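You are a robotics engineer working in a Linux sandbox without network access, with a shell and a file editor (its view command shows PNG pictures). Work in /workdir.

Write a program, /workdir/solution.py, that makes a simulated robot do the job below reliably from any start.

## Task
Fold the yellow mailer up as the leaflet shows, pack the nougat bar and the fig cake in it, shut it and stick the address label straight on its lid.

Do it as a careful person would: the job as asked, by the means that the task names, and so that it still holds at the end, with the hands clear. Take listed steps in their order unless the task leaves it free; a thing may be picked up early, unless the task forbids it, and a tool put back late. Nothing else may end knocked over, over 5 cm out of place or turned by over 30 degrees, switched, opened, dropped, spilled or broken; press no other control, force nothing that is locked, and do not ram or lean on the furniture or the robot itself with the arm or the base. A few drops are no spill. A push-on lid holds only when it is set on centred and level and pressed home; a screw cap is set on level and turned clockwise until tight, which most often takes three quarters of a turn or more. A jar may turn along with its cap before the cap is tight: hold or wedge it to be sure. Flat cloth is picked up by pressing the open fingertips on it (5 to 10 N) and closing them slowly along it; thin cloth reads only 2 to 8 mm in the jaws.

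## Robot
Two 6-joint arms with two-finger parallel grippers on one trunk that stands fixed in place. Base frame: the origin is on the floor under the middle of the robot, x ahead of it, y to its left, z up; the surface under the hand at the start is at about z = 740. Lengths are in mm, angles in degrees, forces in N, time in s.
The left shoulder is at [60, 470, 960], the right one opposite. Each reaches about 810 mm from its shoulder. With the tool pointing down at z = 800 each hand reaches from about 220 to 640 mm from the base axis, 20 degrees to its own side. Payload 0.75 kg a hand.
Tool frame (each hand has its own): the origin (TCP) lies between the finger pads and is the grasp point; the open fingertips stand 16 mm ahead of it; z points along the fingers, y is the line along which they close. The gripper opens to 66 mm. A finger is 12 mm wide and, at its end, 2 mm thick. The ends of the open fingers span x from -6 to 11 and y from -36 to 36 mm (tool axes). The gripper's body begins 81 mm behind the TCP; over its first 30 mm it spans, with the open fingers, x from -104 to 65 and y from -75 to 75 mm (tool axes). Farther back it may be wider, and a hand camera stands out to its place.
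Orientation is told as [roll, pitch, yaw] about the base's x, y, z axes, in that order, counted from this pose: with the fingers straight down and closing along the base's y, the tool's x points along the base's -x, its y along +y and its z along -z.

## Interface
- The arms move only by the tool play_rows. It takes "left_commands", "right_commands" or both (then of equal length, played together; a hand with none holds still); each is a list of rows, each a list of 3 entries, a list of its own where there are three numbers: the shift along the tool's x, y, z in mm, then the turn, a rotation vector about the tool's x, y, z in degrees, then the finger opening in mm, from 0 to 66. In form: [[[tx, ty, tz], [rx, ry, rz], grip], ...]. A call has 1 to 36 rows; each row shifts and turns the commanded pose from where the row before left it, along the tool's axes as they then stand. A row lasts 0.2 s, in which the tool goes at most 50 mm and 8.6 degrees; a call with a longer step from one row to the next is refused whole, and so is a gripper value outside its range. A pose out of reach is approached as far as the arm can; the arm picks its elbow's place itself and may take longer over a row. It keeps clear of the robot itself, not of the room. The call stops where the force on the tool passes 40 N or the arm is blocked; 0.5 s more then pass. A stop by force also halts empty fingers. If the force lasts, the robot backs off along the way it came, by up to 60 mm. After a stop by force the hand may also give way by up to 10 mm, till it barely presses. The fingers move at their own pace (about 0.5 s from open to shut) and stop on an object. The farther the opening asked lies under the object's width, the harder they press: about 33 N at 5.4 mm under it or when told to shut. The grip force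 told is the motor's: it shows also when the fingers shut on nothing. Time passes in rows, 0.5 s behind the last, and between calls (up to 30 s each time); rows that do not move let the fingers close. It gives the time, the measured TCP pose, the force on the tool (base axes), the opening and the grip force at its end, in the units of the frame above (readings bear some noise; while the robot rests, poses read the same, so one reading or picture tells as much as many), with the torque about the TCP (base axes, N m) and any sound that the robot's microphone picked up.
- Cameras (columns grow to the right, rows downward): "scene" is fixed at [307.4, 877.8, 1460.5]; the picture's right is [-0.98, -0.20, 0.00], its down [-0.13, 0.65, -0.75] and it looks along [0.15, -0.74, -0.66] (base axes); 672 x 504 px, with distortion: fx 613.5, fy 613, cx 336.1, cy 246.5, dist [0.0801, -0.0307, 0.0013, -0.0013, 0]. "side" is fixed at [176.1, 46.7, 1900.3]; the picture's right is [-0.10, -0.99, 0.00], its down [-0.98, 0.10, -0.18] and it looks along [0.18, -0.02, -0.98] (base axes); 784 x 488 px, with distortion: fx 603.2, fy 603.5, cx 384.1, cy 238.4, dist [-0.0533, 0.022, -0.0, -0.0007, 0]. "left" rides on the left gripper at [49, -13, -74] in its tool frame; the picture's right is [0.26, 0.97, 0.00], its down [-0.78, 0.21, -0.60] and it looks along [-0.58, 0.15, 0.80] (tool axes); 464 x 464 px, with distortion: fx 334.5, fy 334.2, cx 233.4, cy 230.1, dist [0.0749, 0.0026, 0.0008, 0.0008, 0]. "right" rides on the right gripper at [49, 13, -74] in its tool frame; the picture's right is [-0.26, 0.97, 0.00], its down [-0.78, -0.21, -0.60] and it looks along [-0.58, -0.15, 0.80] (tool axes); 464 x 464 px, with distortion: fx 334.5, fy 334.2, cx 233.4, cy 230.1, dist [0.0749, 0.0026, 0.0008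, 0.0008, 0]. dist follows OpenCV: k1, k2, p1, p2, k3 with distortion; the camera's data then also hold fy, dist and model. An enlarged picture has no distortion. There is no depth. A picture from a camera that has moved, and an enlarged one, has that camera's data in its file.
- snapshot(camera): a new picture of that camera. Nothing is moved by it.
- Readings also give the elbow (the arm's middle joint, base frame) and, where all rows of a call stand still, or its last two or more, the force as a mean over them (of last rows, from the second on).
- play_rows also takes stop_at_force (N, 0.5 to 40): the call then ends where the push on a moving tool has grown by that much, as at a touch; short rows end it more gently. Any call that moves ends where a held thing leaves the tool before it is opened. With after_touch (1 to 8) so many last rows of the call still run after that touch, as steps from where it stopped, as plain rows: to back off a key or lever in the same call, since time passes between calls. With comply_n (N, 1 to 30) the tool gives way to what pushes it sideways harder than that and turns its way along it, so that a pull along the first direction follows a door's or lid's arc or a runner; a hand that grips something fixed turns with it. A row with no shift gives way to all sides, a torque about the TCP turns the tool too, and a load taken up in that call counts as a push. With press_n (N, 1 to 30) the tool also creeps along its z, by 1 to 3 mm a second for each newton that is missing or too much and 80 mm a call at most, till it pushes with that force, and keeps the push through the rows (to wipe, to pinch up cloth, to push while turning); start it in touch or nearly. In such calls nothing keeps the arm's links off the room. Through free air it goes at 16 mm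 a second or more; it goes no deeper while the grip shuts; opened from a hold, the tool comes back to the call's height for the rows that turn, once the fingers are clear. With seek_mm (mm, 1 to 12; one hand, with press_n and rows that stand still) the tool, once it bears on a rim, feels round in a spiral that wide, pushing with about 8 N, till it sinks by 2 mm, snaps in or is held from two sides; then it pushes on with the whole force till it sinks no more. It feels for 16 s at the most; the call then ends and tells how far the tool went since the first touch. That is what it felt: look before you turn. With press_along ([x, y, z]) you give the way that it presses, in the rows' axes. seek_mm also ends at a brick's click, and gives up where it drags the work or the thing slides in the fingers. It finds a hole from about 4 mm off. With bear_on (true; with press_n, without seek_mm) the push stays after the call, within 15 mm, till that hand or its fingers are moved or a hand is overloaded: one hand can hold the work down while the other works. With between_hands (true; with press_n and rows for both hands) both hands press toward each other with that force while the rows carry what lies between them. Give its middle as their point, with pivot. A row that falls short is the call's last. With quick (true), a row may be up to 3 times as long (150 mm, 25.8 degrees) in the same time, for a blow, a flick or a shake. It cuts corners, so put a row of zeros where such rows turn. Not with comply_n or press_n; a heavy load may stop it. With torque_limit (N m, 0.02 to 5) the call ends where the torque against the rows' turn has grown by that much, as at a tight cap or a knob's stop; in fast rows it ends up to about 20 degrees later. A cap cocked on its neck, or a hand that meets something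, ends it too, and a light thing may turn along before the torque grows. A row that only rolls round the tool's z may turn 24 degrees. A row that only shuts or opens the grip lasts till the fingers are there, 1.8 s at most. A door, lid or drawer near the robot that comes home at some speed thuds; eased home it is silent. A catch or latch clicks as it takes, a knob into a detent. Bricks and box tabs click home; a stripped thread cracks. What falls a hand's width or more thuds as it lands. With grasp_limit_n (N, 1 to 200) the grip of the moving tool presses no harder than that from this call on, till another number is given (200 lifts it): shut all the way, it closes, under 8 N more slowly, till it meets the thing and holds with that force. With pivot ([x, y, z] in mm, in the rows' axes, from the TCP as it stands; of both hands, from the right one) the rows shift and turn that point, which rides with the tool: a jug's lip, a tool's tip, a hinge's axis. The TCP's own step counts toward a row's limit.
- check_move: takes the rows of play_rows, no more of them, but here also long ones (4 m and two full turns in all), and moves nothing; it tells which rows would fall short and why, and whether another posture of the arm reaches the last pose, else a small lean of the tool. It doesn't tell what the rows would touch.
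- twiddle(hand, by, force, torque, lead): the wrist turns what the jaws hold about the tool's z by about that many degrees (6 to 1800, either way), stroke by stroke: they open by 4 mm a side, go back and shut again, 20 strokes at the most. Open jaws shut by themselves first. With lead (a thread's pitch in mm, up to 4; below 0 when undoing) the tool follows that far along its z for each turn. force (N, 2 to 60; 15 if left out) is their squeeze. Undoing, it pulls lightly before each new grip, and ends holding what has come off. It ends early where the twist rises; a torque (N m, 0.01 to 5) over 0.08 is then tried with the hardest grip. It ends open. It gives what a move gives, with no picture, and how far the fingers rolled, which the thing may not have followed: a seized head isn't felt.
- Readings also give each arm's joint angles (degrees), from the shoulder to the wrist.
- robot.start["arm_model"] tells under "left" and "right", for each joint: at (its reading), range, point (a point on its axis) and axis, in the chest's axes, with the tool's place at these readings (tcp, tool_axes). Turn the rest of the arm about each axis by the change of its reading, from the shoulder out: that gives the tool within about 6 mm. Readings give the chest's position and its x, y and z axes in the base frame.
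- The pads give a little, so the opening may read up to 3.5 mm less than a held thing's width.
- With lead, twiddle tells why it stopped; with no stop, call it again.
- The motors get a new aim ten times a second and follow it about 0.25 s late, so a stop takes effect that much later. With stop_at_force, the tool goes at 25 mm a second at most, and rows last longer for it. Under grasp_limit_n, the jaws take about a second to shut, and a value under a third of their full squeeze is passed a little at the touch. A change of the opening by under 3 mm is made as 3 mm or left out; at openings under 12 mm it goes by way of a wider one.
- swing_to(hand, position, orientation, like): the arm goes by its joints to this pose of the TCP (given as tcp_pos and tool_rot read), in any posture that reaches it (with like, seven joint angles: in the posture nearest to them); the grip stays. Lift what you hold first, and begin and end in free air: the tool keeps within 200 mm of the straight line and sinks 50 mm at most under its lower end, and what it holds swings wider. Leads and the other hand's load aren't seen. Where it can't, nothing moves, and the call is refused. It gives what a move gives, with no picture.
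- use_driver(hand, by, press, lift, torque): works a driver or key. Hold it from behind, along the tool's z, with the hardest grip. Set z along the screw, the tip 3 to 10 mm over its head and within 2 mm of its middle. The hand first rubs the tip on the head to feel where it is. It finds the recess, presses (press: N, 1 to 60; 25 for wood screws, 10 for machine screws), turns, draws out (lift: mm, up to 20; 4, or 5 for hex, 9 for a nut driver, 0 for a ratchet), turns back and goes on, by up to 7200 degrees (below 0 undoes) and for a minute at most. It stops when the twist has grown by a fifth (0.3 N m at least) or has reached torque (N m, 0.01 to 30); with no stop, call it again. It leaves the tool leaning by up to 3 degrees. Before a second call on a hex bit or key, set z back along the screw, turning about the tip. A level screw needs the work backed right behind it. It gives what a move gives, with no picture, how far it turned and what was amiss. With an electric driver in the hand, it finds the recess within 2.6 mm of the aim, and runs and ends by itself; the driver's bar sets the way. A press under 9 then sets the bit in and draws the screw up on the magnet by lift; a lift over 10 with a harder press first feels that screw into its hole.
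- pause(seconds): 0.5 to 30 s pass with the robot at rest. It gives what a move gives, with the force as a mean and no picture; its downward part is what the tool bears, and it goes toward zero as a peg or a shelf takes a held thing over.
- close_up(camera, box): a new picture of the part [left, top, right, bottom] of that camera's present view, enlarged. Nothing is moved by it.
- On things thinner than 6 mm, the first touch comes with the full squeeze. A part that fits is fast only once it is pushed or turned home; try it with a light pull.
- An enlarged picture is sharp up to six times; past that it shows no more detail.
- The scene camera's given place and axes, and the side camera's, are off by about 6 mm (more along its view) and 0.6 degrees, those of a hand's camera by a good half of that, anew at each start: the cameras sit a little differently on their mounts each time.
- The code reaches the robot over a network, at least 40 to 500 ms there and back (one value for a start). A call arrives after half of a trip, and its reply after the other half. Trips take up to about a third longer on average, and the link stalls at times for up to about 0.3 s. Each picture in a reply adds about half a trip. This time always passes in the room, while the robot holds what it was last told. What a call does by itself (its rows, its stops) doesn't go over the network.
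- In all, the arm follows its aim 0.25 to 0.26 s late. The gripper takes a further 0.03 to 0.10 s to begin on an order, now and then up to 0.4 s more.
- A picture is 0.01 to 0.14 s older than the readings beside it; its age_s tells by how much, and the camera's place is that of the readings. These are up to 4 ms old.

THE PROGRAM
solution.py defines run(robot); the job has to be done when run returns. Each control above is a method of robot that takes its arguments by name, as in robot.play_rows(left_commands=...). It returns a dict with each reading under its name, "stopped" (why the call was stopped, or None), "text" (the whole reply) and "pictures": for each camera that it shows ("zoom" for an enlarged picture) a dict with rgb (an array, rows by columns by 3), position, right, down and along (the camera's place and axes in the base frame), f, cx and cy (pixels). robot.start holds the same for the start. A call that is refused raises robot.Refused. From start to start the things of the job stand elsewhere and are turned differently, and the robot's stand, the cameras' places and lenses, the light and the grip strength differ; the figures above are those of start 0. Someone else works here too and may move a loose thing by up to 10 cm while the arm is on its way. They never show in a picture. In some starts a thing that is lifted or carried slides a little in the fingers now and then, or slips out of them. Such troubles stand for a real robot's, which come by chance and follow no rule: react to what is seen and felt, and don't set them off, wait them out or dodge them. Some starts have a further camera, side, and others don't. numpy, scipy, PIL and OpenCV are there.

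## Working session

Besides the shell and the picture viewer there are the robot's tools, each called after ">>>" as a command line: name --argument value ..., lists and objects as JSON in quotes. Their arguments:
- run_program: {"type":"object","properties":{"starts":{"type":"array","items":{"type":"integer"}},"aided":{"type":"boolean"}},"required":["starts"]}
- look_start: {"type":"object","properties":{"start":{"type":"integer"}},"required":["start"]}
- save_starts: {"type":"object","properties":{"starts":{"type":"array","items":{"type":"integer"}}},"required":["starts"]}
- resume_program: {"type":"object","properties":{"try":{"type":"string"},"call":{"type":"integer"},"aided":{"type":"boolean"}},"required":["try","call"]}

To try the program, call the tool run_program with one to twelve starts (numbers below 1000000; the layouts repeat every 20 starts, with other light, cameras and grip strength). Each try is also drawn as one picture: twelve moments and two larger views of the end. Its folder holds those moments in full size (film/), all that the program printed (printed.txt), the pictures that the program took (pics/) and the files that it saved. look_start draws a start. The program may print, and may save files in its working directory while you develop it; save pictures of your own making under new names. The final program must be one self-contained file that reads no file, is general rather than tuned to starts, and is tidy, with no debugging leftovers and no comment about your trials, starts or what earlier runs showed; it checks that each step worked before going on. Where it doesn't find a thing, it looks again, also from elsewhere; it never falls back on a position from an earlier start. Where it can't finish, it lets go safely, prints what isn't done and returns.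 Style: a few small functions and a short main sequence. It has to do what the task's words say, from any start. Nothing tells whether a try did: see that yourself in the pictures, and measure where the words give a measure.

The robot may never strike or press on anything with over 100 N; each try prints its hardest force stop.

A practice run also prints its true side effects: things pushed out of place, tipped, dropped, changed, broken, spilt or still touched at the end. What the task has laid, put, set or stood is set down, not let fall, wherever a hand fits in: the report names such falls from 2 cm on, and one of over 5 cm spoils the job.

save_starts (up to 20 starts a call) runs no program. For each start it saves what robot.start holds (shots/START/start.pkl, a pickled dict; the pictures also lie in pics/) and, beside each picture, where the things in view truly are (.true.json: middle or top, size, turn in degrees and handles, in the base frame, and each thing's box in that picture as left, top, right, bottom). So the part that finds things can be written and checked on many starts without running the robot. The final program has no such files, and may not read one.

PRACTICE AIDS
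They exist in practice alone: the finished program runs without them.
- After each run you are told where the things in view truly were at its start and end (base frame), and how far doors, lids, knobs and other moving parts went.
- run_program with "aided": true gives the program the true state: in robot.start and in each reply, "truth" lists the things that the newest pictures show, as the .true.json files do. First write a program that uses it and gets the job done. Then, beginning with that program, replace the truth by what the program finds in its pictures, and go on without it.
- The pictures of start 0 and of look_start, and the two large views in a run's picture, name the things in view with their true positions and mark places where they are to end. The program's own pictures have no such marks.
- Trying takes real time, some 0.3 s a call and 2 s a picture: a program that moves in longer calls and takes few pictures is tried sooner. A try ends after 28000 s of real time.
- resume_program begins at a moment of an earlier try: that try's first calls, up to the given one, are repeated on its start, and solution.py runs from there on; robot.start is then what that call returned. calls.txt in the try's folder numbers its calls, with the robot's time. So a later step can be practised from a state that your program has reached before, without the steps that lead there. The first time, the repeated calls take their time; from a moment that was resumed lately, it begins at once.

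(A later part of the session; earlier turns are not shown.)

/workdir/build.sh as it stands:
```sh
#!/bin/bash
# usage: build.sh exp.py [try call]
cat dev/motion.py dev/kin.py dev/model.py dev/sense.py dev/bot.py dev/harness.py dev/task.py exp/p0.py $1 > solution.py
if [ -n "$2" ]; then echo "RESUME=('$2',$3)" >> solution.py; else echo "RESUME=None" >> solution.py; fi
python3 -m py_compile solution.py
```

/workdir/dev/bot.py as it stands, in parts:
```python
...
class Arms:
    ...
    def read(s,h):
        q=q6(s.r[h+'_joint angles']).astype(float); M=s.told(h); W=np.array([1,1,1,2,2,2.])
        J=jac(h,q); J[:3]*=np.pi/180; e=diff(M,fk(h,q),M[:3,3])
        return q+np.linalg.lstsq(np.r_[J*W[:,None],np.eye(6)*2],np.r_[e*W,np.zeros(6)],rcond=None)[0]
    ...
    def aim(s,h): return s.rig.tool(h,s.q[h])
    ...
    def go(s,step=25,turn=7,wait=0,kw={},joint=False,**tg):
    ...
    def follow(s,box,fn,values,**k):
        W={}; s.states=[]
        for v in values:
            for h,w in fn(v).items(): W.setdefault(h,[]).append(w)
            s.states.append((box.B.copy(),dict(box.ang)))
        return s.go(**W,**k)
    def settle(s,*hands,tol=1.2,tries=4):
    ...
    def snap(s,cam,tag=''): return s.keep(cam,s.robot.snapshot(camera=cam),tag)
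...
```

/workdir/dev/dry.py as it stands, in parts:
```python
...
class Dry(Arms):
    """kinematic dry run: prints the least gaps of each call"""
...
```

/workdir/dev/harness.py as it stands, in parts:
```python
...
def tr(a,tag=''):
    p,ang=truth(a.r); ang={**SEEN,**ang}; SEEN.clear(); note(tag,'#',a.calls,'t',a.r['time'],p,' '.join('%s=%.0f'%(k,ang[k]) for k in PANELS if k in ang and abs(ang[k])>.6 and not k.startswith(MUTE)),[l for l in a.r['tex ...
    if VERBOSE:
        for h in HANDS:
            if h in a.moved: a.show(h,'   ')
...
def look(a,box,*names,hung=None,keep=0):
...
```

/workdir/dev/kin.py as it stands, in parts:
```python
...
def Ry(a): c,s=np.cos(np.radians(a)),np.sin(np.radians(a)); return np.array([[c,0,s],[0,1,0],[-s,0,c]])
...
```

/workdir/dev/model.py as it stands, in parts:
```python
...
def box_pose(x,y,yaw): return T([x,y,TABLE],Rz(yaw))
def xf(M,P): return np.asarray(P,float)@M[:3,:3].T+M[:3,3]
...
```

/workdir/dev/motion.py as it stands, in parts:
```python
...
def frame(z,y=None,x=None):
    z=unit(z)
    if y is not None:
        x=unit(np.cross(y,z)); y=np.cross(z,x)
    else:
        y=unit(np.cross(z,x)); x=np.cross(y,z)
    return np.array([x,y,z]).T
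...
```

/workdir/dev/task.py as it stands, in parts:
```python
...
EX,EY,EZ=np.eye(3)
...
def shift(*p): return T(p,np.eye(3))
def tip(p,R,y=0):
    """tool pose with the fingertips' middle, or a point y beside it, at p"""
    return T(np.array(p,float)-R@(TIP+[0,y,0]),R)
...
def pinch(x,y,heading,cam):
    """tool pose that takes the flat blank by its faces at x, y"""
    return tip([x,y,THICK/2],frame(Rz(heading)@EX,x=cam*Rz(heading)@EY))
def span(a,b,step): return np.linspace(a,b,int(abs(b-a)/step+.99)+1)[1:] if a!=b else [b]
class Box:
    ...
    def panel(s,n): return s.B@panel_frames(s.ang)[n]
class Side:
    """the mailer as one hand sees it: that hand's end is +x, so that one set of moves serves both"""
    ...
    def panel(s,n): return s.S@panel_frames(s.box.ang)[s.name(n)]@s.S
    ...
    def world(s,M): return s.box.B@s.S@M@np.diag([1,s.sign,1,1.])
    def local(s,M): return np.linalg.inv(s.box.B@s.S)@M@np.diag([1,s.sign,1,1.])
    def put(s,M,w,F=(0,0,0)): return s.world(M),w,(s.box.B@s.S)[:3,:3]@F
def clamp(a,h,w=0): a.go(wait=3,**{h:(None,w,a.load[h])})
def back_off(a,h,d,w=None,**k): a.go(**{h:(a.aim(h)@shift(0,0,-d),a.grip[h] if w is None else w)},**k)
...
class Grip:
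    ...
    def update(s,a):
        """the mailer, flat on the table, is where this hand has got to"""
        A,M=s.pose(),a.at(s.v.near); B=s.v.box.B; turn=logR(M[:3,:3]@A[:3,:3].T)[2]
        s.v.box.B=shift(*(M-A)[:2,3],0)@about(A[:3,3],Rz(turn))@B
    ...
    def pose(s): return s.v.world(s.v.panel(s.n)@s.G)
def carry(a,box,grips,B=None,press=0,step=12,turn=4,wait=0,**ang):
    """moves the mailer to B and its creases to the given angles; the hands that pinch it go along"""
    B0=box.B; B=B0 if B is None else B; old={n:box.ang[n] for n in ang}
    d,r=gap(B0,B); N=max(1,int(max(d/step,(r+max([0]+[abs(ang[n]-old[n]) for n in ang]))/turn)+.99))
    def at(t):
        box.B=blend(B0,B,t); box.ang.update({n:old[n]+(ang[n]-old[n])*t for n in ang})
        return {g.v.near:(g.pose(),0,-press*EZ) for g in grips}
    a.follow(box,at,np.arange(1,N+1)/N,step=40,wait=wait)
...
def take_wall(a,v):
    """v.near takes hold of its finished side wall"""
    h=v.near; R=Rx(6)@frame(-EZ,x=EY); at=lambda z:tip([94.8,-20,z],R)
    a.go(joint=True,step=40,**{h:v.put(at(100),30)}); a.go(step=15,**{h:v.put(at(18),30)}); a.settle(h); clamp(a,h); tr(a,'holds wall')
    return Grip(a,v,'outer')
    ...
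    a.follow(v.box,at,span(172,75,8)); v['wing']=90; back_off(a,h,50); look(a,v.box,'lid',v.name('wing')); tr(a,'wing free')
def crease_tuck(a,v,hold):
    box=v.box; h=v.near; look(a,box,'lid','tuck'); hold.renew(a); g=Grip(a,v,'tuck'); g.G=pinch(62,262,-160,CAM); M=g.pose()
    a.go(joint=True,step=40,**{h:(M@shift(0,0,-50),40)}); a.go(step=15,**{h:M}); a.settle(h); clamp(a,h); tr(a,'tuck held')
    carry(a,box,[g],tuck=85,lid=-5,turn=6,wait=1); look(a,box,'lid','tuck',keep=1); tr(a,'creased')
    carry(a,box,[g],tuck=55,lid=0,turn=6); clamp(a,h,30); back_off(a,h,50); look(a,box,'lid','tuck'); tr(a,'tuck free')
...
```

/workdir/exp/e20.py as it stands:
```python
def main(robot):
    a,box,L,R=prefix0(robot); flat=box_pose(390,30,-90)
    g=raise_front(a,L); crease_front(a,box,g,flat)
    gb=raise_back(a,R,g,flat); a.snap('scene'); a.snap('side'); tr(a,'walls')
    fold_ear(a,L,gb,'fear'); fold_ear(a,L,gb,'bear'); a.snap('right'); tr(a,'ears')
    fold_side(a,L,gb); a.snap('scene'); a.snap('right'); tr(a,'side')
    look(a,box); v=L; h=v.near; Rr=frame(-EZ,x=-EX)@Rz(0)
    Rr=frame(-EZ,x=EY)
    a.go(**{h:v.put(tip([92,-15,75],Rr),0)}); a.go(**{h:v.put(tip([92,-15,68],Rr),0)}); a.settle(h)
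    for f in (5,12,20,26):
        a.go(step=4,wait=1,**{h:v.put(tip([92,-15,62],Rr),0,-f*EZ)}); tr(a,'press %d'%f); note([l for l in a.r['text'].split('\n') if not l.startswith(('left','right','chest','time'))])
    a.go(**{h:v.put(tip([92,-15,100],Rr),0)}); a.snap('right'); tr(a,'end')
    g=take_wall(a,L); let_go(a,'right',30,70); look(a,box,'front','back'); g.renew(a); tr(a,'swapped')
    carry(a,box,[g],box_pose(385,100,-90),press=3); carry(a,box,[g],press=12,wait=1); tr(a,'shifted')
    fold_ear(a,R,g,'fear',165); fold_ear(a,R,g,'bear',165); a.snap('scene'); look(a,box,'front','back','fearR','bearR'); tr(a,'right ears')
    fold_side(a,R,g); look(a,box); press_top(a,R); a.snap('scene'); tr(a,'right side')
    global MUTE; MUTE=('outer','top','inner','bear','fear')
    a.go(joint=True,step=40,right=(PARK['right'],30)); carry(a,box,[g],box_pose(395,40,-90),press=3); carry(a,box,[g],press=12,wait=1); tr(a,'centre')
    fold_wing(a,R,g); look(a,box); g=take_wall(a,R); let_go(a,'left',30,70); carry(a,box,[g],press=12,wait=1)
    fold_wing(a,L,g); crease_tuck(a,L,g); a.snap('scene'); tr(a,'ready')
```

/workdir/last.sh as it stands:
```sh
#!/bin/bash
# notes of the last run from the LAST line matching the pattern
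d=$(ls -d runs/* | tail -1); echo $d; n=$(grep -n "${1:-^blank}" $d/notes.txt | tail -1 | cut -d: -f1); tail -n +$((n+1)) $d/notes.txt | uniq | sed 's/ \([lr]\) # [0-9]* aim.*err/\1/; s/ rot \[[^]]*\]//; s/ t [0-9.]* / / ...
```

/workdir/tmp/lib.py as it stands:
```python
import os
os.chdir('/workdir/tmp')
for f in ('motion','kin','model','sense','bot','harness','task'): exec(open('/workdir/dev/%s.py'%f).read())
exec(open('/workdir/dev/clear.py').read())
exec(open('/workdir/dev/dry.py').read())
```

```bash
cd /workdir && python3 - <<'E'
s=open('dev/task.py').read()
s=s[:s.index("def crease_tuck")]
s+='''def pin_down(a,v):
    """v.near lets go of its wall and holds the mailer down by the wall's top"""
    h=v.near; at=lambda X,z,f=0:v.put(tip([X,0,z],Ry(45)@frame(-EZ,x=EY)),0,-f*EZ)
    a.go(**{h:(None,0)}); clamp(a,h,24); back_off(a,h,70); a.go(**{h:at(105,85)}); look(a,v.box)
    a.go(**{h:at(95,68)}); a.settle(h); a.go(step=4,**{h:[at(95,62),at(95,62,12)]}); tr(a,'pinned')
def shut_lid(a,v,o):
    box=v.box; h=v.near; look(a,box,'lid','tuck'); g=Grip(a,v,'tuck'); g.G=pinch(70,254,180,-1); M=g.pose()
    a.go(joint=True,step=40,**{h:(M@shift(0,0,-60),30)}); a.go(step=15,**{h:M}); a.settle(h); clamp(a,h); tr(a,'tuck held')
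    carry(a,box,[g],tuck=100,lid=0,turn=6,wait=1); look(a,box,'lid','tuck',keep=1); tr(a,'creased')
    pin_down(a,o)
    for lid,tuck in ((25,103),(45,106),(58,108),(66,107),(71,104)):
        carry(a,box,[g],tuck=tuck,lid=lid,turn=5,wait=1); look(a,box,'lid','tuck','wingL','wingR',keep=1); tr(a,'lid %d'%lid)
    a.snap('scene'); clamp(a,h,8); back_off(a,h,40); look(a,box,'lid','tuck'); tr(a,'tuck free'); a.go(**{h:shift(0,0,80)@a.aim(h)})
    def at(th,f=0): v['lid']=th; return {h:v.put(tip(xf(v.panel('lid'),[20,215,-2]),Ry(15)@frame(-EZ,x=EX)),0,-f*EZ)}
    a.go(joint=True,step=40,**at(45)); a.follow(box,at,span(45,90,3)); a.go(wait=1,**at(90,12)); tr(a,'shut')
    a.go(**at(50)); back_off(a,o.near,50); look(a,box,'lid','tuck'); tr(a,'alone')
'''
open('dev/task.py','w').write(s)
s=open('exp/e20.py').read()
s=s.replace("crease_tuck(a,L,g); a.snap('scene'); tr(a,'ready')","shut_lid(a,L,R); a.snap('scene'); tr(a,'ready')")
open('exp/e20.py','w').write(s)
E
cat > tmp/t2.py <<'E'
exec(open('/workdir/tmp/lib.py').read())
box=Box(box_pose(395,40,-90)); a=Dry(box); L=Side(box,-1); R=Side(box,1)
box.ang.update(front=90,back=90,outerL=90,topL=92,innerL=88,bearL=90,fearL=90,outerR=90,topR=92,innerR=88,bearR=90,fearR=90,wingL=90,wingR=90); a.quiet=True
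g=take_wall(a,R); a.quiet=False
try: shut_lid(a,L,R)
except Fail as e: print(e)
E
python3 tmp/t2.py | grep -v "^   --" | sed 's/ [LR]:\(tuck\|outerR\|topR\|innerR\|fearR\)\/finger[-+]1:-\?[0-9]//g' | cut -c1-150
```

```text
#4 n23 L[ 12 35 108 100 83 37] z79 
#5 n4 L[ 20 37 103 106 77 38] z79 
#6 n1 L[ 20 37 103 106 77 38] z79
#7 n17 L[ 21 38 107 108 78 -67] z76 L:wingL/finger+1:-1 L:lid/finger+1:5
#8 n1 R[ 55  45  78  -6  54 -122] z17
#9 n1 R[ 55  45  78  -6  54 -122] z17 
#10 n3 R[ 56  37  77  -6  63 -122] z40 
#11 n7 R!![ 37  31 104  70  37 -199] z83 j5min 34 j2max 34 FEEDER 25 
#12 n1 R!![ 38  34 102  73  35 -201] z66 j5min 35 j2max 34 FEEDER 20
#13 n4 R!![ 38  35 102  74  35 -202] z60 j5min 35 j2max 35 FEEDER 16
#14 n5 L[ 24  37 117 112  80 -104] z79 L:lid/finger+1:5 L:wingL/finger+1:-1
#15 n4 L[ 26  41 121 114  82 -134] z69 L:lid/finger+1:4 L:wingL/finger+1:-1
#16 n3 L[ 27  44 121 116  84 -153] z41 L:lid/finger+1:4 L:wingL/finger+1:-1
#17 n2 L[ 27  47 121 116  85 -162] z25 L:lid/finger+1:4 L:wingL/finger+1:-1
#18 n1 L[ 27  49 121 117  85 -166] z15 L:front/finger-1:3 L:lid/finger+1:5 L:outerL/finger+1:0 L:topL/finger+1:0 L:innerL/finger+1:3 L:fearL/finger+1:
#19 n1 L[ 27  49 121 117  85 -166] z15 L:front/finger-1:3 L:lid/finger+1:4 L:outerL/finger+1:0 L:topL/finger+1:0 L:innerL/finger+1:2 L:fearL/finger+1:
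#20 n2 L[ 20  48 124 110  87 -168] z15 L:topL/finger+1:5 L:wingL/finger+1:3
#21 n4 L[ 20  32 130 109  84 -158] z35 
#22 n15 L[ 47 31 80 12 58 -48] z93 L:lid/finger+1:-1 L:wingL/finger+1:1 L:lid/finger-1:-1
#23 n15 L[ 50 33 90 13 45 -48] z62 L:lid/finger-1:-1 L:lid/finger+1:0
#24 n2 L[ 50 33 90 13 45 -48] z62 L:lid/finger+1:0
#25 n3 L[ 48 30 82 12 57 -48] z82 L:lid/finger+1:-1 L:lid/finger-1:-1
#26 n2 R!![ 34  27 108  69  39 -200] z78 j5min 37 j2max 31 FEEDER 16 
```

```bash
cd /workdir && sed -i 's/Ry(45)@frame(-EZ,x=EY))/Ry(45)@frame(-EZ,x=-EY))/; s/pinch(70,254,180,-1)/pinch(71,255,172,-1)/' dev/task.py && python3 tmp/t2.py | grep -v "^   --" | cut -c1-50 | sed -n '1p;4p;10p;15p' && ./build.sh exp/e20.py 047_start11 244
```

```text
#4 n24 L[ 13 41 107 105 90 32] z54 
#7 n17 L[ 20 40 100 99 81 -61] z60 L:tuck/finger+1
#13 n4 R!![ 38  35 101  73  36 -381] z60 j5min 36 
#18 n1 L[ 27  43 123 114  76 -162] z27 L:front/fin
```

>>> resume_program --try "047_start11" --call 244 --aided true

```text
start 11: the program ran to its end; ended at 545 s after 53 calls; force stops 0; side effects: sweets box flap is still touched; picture: runs/048_start11/film.png
truly, at the start (base frame, mm): yellow mailer middle [333.0, -6.0, 741.0], turned -96.0 degrees; nougat bar middle [501.0, 412.0, 748.0], turned 69.0 degrees; yellow mailer inside top [337.0, -7.0, 743.0], turned -96.0 degrees; fig cake middle [291.0, 330.0, 749.0], turned 147.0 degrees; address label middle [477.0, -396.0, 816.0], turned -68.0 degrees; yellow mailer left inner wall middle [353.0, 186.0, 741.0], turned to 0.0 degrees (shut 90.0, open 0.0); yellow mailer left wall top middle [349.0, 154.0, 741.0], turned to 0.0 degrees (shut 90.0, open 0.0); yellow mailer left outer wall middle [346.0, 121.0,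 741.0], turned to -0.0 degrees (shut 90.0, open 0.0); yellow mailer left back ear middle [432.0, 105.0, 741.0], turned to 0.0 degrees (shut 90.0, open 0.0); yellow mailer right outer wall middle [319.0, -134.0, 741.0], turned to -0.0 degrees (shut 90.0, open 0.0); yellow mailer right wall top middle [316.0, -166.0, 741.0], turned to 0.0 degrees (shut 90.0, open 0.0); yellow mailer right back ear middle [407.0, -136.0, 741.0], turned to 0.0 degrees (shut 90.0, open 0.0); yellow mailer left front ear middle [258.0, 123.0, 741.0], turned to -0.0 degrees (shut 90.0, open 0.0); yellow mailer right inner wall middle [313.0, -198.0, 741.0], turned to 0.0 degrees (shut 90.0, open 0.0); yellow mailer right front ear middle [233.0, -118.0, 741.0], turned to -0.0 degrees (shut 90.0, open 0.0); yellow mailer back wall middle [421.0, -16.0, 741.0], turned to -0.0 degrees (shut 90.0, open 0.0)
truly, at the end (base frame, mm): yellow mailer middle [420.0, 36.0, 745.0], turned -92.0 degrees; nougat bar middle [501.0, 412.0, 748.0], turned 69.0 degrees; yellow mailer inside top [424.0, 36.0, 747.0], turned -92.0 degrees; fig cake middle [291.0, 330.0, 749.0], turned 147.0 degrees; address label middle [477.0, -396.0, 816.0], turned -68.0 degrees; yellow mailer left lid wing middle [446.0, 118.0, 861.0], turned to 102.0 degrees (shut 90.0, open 0.0); yellow mailer right wall top middle [412.0, -59.0, 804.0], turned to 92.2 degrees (shut 90.0, open 0.0); yellow mailer right lid wing middle [439.0, -49.0, 861.0], turned to 96.1 degrees (shut 90.0, open 0.0); yellow mailer tuck flap middle [427.0, 36.0, 916.0], turned to 89.0 degrees (shut 90.0, open 0.0); yellow mailer right inner wall middle [414.0, -55.0, 775.0], turned to 87.1 degrees (shut 90.0, open 0.0); yellow mailer right outer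 wall middle [414.0, -62.0, 775.0], turned to 89.5 degrees (shut 90.0, open 0.0); yellow mailer lid middle [464.0, 34.0, 864.0], turned to 6.4 degrees (shut 90.0, open 0.0); yellow mailer left wall top middle [420.0, 131.0, 804.0], turned to 92.5 degrees (shut 90.0, open 0.0); yellow mailer front wall middle [359.0, 39.0, 771.0], turned to 90.1 degrees (shut 90.0, open 0.0); yellow mailer left inner wall middle [422.0, 128.0, 775.0], turned to 86.8 degrees (shut 90.0, open 0.0); yellow mailer left outer wall middle [422.0, 135.0, 775.0], turned to 89.5 degrees (shut 90.0, open 0.0)
truly, parts that move: yellow mailer left inner wall turns from 90 (shut) to 0 (open) degrees: 0 at the start, 0 to 87.2 on the way, 86.8 at the end; yellow mailer left wall top turns from 90 (shut) to 0 (open) degrees: 0 at the start, 0 to 94 on the way, 92.5 at the end; yellow mailer left outer wall turns from 90 (shut) to 0 (open) degrees: -0 at the start, -0 to 90.3 on the way, 89.5 at the end; yellow mailer left back ear turns from 90 (shut) to 0 (open) degrees: 0 at the start, 0 to 0 on the way, 0 at the end; yellow mailer right outer wall turns from 90 (shut) to 0 (open) degrees: -0 at the start, -0 to 90.3 on the way, 89.5 at the end; yellow mailer right wall top turns from 90 (shut) to 0 (open) degrees: 0 at the start, 0 to 96.4 on the way, 92.2 at the end; yellow mailer right back ear turns from 90 (shut) to 0 (open) degrees: 0 at the start, 0 to 0 on the way, 0 at the end; yellow mailer left front ear turns from 90 (shut) to 0 (open) degrees: -0 at the start, -0 to -0 on the way, -0 at the end
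FAIL joint limit right [  54.   25.  106.  -28.   20. -177.]
```

```bash
cd /workdir && ./last.sh '^right side' | grep -v moved
```

```text
runs/048_start11
 r [ 1.1 -3.7 -1.2] F [ 8.9 13.3 -2.8] w 0.0 23.5
centre # 247 ([392, 42, 741], -91, 0) front=91 back=89  | l [-0.3 0.4 -1.2] F [-6.2 8.6 14.9] w 8.2 31.9
behind # 250 ([392, 42, 741], -91, 0) front=91 back=89  | r [-0. -0.6 -0.3] F [-9.5 -5.3 3.8] w 20.1 0.1
wing 90 # 252 ([391, 42, 745], -91, 2) front=91 back=91 lid=7 wingR=70  | r [ 4.5 -4.7 0.9] F [-7.2 -9.8 4.2] w 40.8 0.1
wing 140 # 254 ([391, 42, 744], -91, 2) front=91 lid=-3 wingR=136  | r [ 0.1 -2. -1.3] F [-8.9 -8.5 4.4] w 29.2 0.3
wing flat # 257 ([392, 42, 743], -91, 1) front=91 back=90 wingR=172  | r [-0.3 -0.7 -0.9] F [-8.5 -7.1 3.6] w 6.8 20.8
wing free # 260 ([392, 42, 741], -91, 0) front=91 back=90 wingR=96  | r [-1.8 0.1 2.1] F [ 8.4 3.5 -5.9] w 39.1 0.0
holds wall # 266 ([392, 42, 742], -91, 0) front=91 back=90 wingR=96  | r [0.1 0.5 2.4] F [ 4.8 8.2 -0.1] w 8.2 32.2
behind # 275 ([393, 39, 741], -91, 0) front=91 back=90 wingR=96  | l [-1.3 -1.3 1.1] F [-8.4 4.1 4.2] w 20.4 0.1
wing 90 # 277 ([391, 39, 745], -90, 2) front=91 back=91 lid=4 wingR=96 wingL=81  | l [2.9 2.4 4.4] F [-6.4 7.3 3.9] w 42.8 0.0
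wing 140 # 279 ([395, 38, 744], -91, 2) front=91 wingR=96 wingL=138  | l [ 1.3 -0. -1.2] F [-5.7 5. 2.3] w 27.5 0.1
wing flat # 282 ([396, 37, 744], -92, 2) front=91 wingR=96 wingL=172  | l [ 1.9 -0.4 -1.3] F [-4. 5.2 4. ] w 6.8 17.2
wing free # 285 ([394, 37, 742], -91, 0) front=90 back=90 wingR=96 wingL=102  | l [-0.8 -2.6 1.1] F [ 9. -3.2 -6. ] w 41.1 0.1
tuck held # 292 ([394, 37, 742], -91, 0) front=90 back=90 wingR=96 wingL=102  | l [-0.4 0.1 0.2] F [ 2.9 -2.1 4.8] w 1.7 32.3
creased # 294 ([399, 36, 742], -93, 0) front=90 back=90 lid=5 tuck=91 wingR=96 wingL=102  | l [-3. -2.5 0.2] F [ 4.3 -3.5 -0.6] w 2.0 32.1
FAIL joint limit right [ 54. 25. 106. -28. 20. -177.]
```

```bash
cd /workdir && python3 - <<'E'
s=open('dev/task.py').read()
s=s.replace("a.go(**{h:at(105,85)}); look(a,v.box)","a.go(**{h:v.world(shift(90,-30,30)@v.local(a.aim(h)))}); a.go(joint=True,step=40,**{h:at(170,100)}); look(a,v.box); a.go(**{h:at(100,80)})")
s=s.replace("    pin_down(a,o)\n","").replace("def shut_lid(a,v,o):\n","def shut_lid(a,v,o):\n    pin_down(a,o)\n")
open('dev/task.py','w').write(s)
E
python3 tmp/t2.py | grep -v "^   --" | cut -c1-110 | sed -n '4,9p'; ./build.sh exp/e20.py 048_start11 285
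```

```text
#7 n4 R[ 52  19 102  -6  56 -125] z94 
#8 n26 R[ 29 25 112 69 41 -24] z90 FEEDER 34 
#9 n3 R[ 37 32 102 70 37 -18] z78 FEEDER 21 
#10 n1 R[ 38 34 101 72 36 -20] z66 FEEDER 20 R:outerR/finger-1:6 R:topR/finger-1:5
#11 n4 R[ 38 35 101 73 36 -21] z60 FEEDER 16 R:outerR/finger-1:1 R:topR/finger-1:-1 R:innerR/finger-1:4 R:inne
#12 n24 L[ 13 41 107 105 90 32] z54 
```

>>> resume_program --try "048_start11" --call 285 --aided true

```text
start 11: the program ran to its end; ended at 589 s after 42 calls; force stops 0; side effects: sweets box flap is still touched; sweets box left dust is still touched; sweets box does not stay where it was left; picture: runs/049_start11/film.png
truly, at the start (base frame, mm): yellow mailer middle [333.0, -6.0, 741.0], turned -96.0 degrees; nougat bar middle [501.0, 412.0, 748.0], turned 69.0 degrees; yellow mailer inside top [337.0, -7.0, 743.0], turned -96.0 degrees; fig cake middle [291.0, 330.0, 749.0], turned 147.0 degrees; address label middle [477.0, -396.0, 816.0], turned -68.0 degrees; yellow mailer left inner wall middle [353.0, 186.0, 741.0], turned to 0.0 degrees (shut 90.0, open 0.0); yellow mailer left wall top middle [349.0, 154.0, 741.0], turned to 0.0 degrees (shut 90.0, open 0.0); yellow mailer left outer wall middle [346.0, 121.0, 741.0], turned to -0.0 degrees (shut 90.0, open 0.0); yellow mailer left back ear middle [432.0, 105.0, 741.0], turned to 0.0 degrees (shut 90.0, open 0.0); yellow mailer right outer wall middle [319.0, -134.0, 741.0], turned to -0.0 degrees (shut 90.0, open 0.0); yellow mailer right wall top middle [316.0, -166.0, 741.0], turned to 0.0 degrees (shut 90.0, open 0.0); yellow mailer right back ear middle [407.0, -136.0, 741.0], turned to 0.0 degrees (shut 90.0, open 0.0); yellow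 mailer left front ear middle [258.0, 123.0, 741.0], turned to -0.0 degrees (shut 90.0, open 0.0); yellow mailer right inner wall middle [313.0, -198.0, 741.0], turned to 0.0 degrees (shut 90.0, open 0.0); yellow mailer right front ear middle [233.0, -118.0, 741.0], turned to -0.0 degrees (shut 90.0, open 0.0); yellow mailer back wall middle [421.0, -16.0, 741.0], turned to -0.0 degrees (shut 90.0, open 0.0)
truly, at the end (base frame, mm): yellow mailer middle [620.0, -7.0, 911.0], turned -90.0 degrees; nougat bar middle [501.0, 412.0, 748.0], turned 69.0 degrees; fig cake middle [291.0, 330.0, 749.0], turned 147.0 degrees; address label middle [477.0, -396.0, 816.0], turned -68.0 degrees; yellow mailer left lid wing middle [524.0, 62.0, 934.0], turned to 140.7 degrees (shut 90.0, open 0.0); yellow mailer tuck flap middle [484.0, 42.0, 840.0], turned to 36.2 degrees (shut 90.0, open 0.0); yellow mailer left wall top middle [564.0, 81.0, 950.0], turned to 92.5 degrees (shut 90.0, open 0.0); yellow mailer lid middle [514.0, -1.0, 900.0], turned to 36.7 degrees (shut 90.0, open 0.0); yellow mailer left inner wall middle [592.0, 73.0, 955.0], turned to 86.8 degrees (shut 90.0, open 0.0); yellow mailer left outer wall middle [592.0, 79.0, 960.0], turned to 89.5 degrees (shut 90.0, open 0.0); yellow mailer right lid wing middle [532.0, -63.0, 841.0], turned to 95.5 degrees (shut 90.0, open 0.0); yellow mailer front wall middle [612.0, 30.0, 858.0], turned to 90.6 degrees (shut 90.0, open 0.0); yellow mailer back wall middle [573.0, -34.0, 948.0], turned to 90.6 degrees (shut 90.0, open 0.0); yellow mailer right wall top middle [565.0, -74.0, 840.0], turned to 92.3 degrees (shut 90.0, open 0.0); yellow mailer right outer wall middle [593.0, -82.0, 846.0], turned to 89.5 degrees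 (shut 90.0, open 0.0); yellow mailer right inner wall middle [593.0, -77.0, 850.0], turned to 87.0 degrees (shut 90.0, open 0.0)
truly, parts that move: yellow mailer left inner wall turns from 90 (shut) to 0 (open) degrees: 0 at the start, 0 to 87 on the way, 86.8 at the end; yellow mailer left wall top turns from 90 (shut) to 0 (open) degrees: 0 at the start, 0 to 94 on the way, 92.5 at the end; yellow mailer left outer wall turns from 90 (shut) to 0 (open) degrees: -0 at the start, -0 to 90.3 on the way, 89.5 at the end; yellow mailer left back ear turns from 90 (shut) to 0 (open) degrees: 0 at the start, 0 to 0 on the way, 0 at the end; yellow mailer right outer wall turns from 90 (shut) to 0 (open) degrees: -0 at the start, -0 to 90.4 on the way, 89.5 at the end; yellow mailer right wall top turns from 90 (shut) to 0 (open) degrees: 0 at the start, 0 to 94.5 on the way, 92.3 at the end; yellow mailer right back ear turns from 90 (shut) to 0 (open) degrees: 0 at the start, 0 to 0 on the way, 0 at the end; yellow mailer left front ear turns from 90 (shut) to 0 (open) degrees: -0 at the start, -0 to -0 on the way, -0 at the end
```

```bash
cd /workdir && ./last.sh '^wing free' | grep -v moved
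```

```text
runs/049_start11
 l [-0.8 -2.6 1.1] F [ 9. -3.2 -6. ] w 41.1 0.1
pinned # 295 ([395, 39, 741], -91, 0) front=90 back=90 wingR=96 wingL=102  | r [1.5 0.9 0.4] F [-3.8 -1.8 17. ] w 0.0 22.9
tuck held # 302 ([395, 39, 741], -91, 0) front=90 back=90 wingR=96 wingL=102  | l [-0.8 0.6 0.7] F [ 9.3 -4.5 -0.8] w 1.7 31.4
creased # 304 ([398, 38, 742], -92, 0) front=90 back=89 lid=3 tuck=94 wingR=96 wingL=102  | l [-1.8 -0.4 -0.5] F [ 1. 0.4 -0.4] w 2.0 32.0
lid 25 # 306 ([398, 38, 743], -93, 1) back=90 lid=28 tuck=95 wingR=96 wingL=102  | l [-3.5 -0.5 -2.5] F [ 7.7 -0.1 -3.1] w 2.0 32.0
lid 45 # 308 ([399, 39, 744], -93, 2) front=90 lid=49 tuck=96 wingR=96 wingL=102  | l [-2.5 -0.7 -3.4] F [0.3 1.8 4.1] w 2.4 31.7
lid 58 # 310 ([399, 39, 745], -93, 2) front=90 lid=62 tuck=96 wingR=96 wingL=102  | l [-3. -0.6 -5. ] F [ 1.9 -0.8 1.1] w 2.4 32.4
lid 66 # 312 ([398, 40, 745], -92, 2) front=91 lid=66 tuck=96 wingR=96 wingL=102  | l [-1.4 -0. 0.5] F [2.9 0. 4.1] w 3.1 31.6
lid 71 # 314 ([398, 38, 742], -92, 0) front=91 lid=66 tuck=96 wingR=96 wingL=102  | l [1.7 0.7 4.8] F [2.7 5.4 8.8] w 3.7 31.8
let go 317 stopped in row 2 (left hand): th
tuck free # 319 ([494, 79, 792], -91, 61) front=91 lid=36 tuck=59 wingR=96 wingL=102  | l [-1. -0.7 3.8] F [ 2.7 -2.7 -6.4] w 7.5 0.8
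shut # 323 ([611, 0, 873], -88, 107) front=91 back=91 lid=37 tuck=36 wingR=96 wingL=155  | l [16.6 7.1 25.5] F [-7.2 18.1 33.6] w 2.0 31.4
alone # 326 ([620, -8, 911], -90, 106) front=91 back=91 lid=37 tuck=36 wingR=96 wingL=141  | r [-1.5 1.1 1.6] F [ 7.3 6. -5.2] w 0.0 23.8
ready # 327 ([620, -7, 911], -90, 106) front=91 back=91 lid=37 tuck=36 wingR=96 wingL=141  | r [-1.5 1.1 1.6] F [ 7.3 6. -5.2] w 0.0 23.8
```

```bash
cd /workdir && ls && ls dev exp tmp && cat build.sh last.sh replay.sh
```

```text
__pycache__
build.sh
dev
exp
last.sh
notes.txt
pics
replay.sh
runs
shots
solution.py
start0
tmp
dev:
bot.py
clear.py
dry.py
harness.py
kin.py
lib0.py
model.py
motion.py
sense.py
task.py
task_old.py

exp:
e1.py
e10.py
e11.py
e12.py
e13.py
e14.py
e15.py
e16.py
e17.py
e18.py
e19.py
e2.py
e20.py
e3.py
e4.py
e5.py
e6.py
e7.py
e8.py
e9.py
p0.py

tmp:
a.png
carve0.py
carve1.py
k1.py
k2.py
lay.py
lib.py
maps.py
notes.txt
rect.py
s1.py
sc0.png
sc1.png
sc2.png
sc3.png
sc4.png
sheet.py
stiff.py
stiff2.py
t.py
t2.py
t3.py
v1.py
v2.py
v3.py
v4.py
v5.py
vox.npy
#!/bin/bash
# usage: build.sh exp.py [try call]
cat dev/motion.py dev/kin.py dev/model.py dev/sense.py dev/bot.py dev/harness.py dev/task.py exp/p0.py $1 > solution.py
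if [ -n "$2" ]; then echo "RESUME=('$2',$3)" >> solution.py; else echo "RESUME=None" >> solution.py; fi
python3 -m py_compile solution.py
#!/bin/bash
# notes of the last run from the LAST line matching the pattern
d=$(ls -d runs/* | tail -1); echo $d; n=$(grep -n "${1:-^blank}" $d/notes.txt | tail -1 | cut -d: -f1); tail -n +$((n+1)) $d/notes.txt | uniq | sed 's/ \([lr]\) # [0-9]* aim.*err/\1/; s/ rot \[[^]]*\]//; s/ t [0-9.]* / /; s/\.0\([],]\)/\1/g; s/ wingR=1\b//; s/ [a-zA-Z]*=-\?1\b//g; s/  */ /g' | cut -c1-200 | sed ':a;N;$!ba;s/\n \([lr] \[\)/ | \1/g'
#!/bin/bash
# replay.sh RUNDIR : runs the present solution.py on the tape of that try, offline
cd /workdir/tmp; python3 - <<P
exec(open('/workdir/solution.py').read())
class Fake:
    Refused=Exception; start=None
    def __getattr__(s,n): raise Fail('end of tape')
RESUME=('$1',100000)
t=Tape(Fake(),RESUME)
try: main(t)
except Fail as e: print('FAIL',e)
P
sed -n "/${2:-^blank}/,\$p" notes.txt | tail -n +2 | cut -c1-230
```

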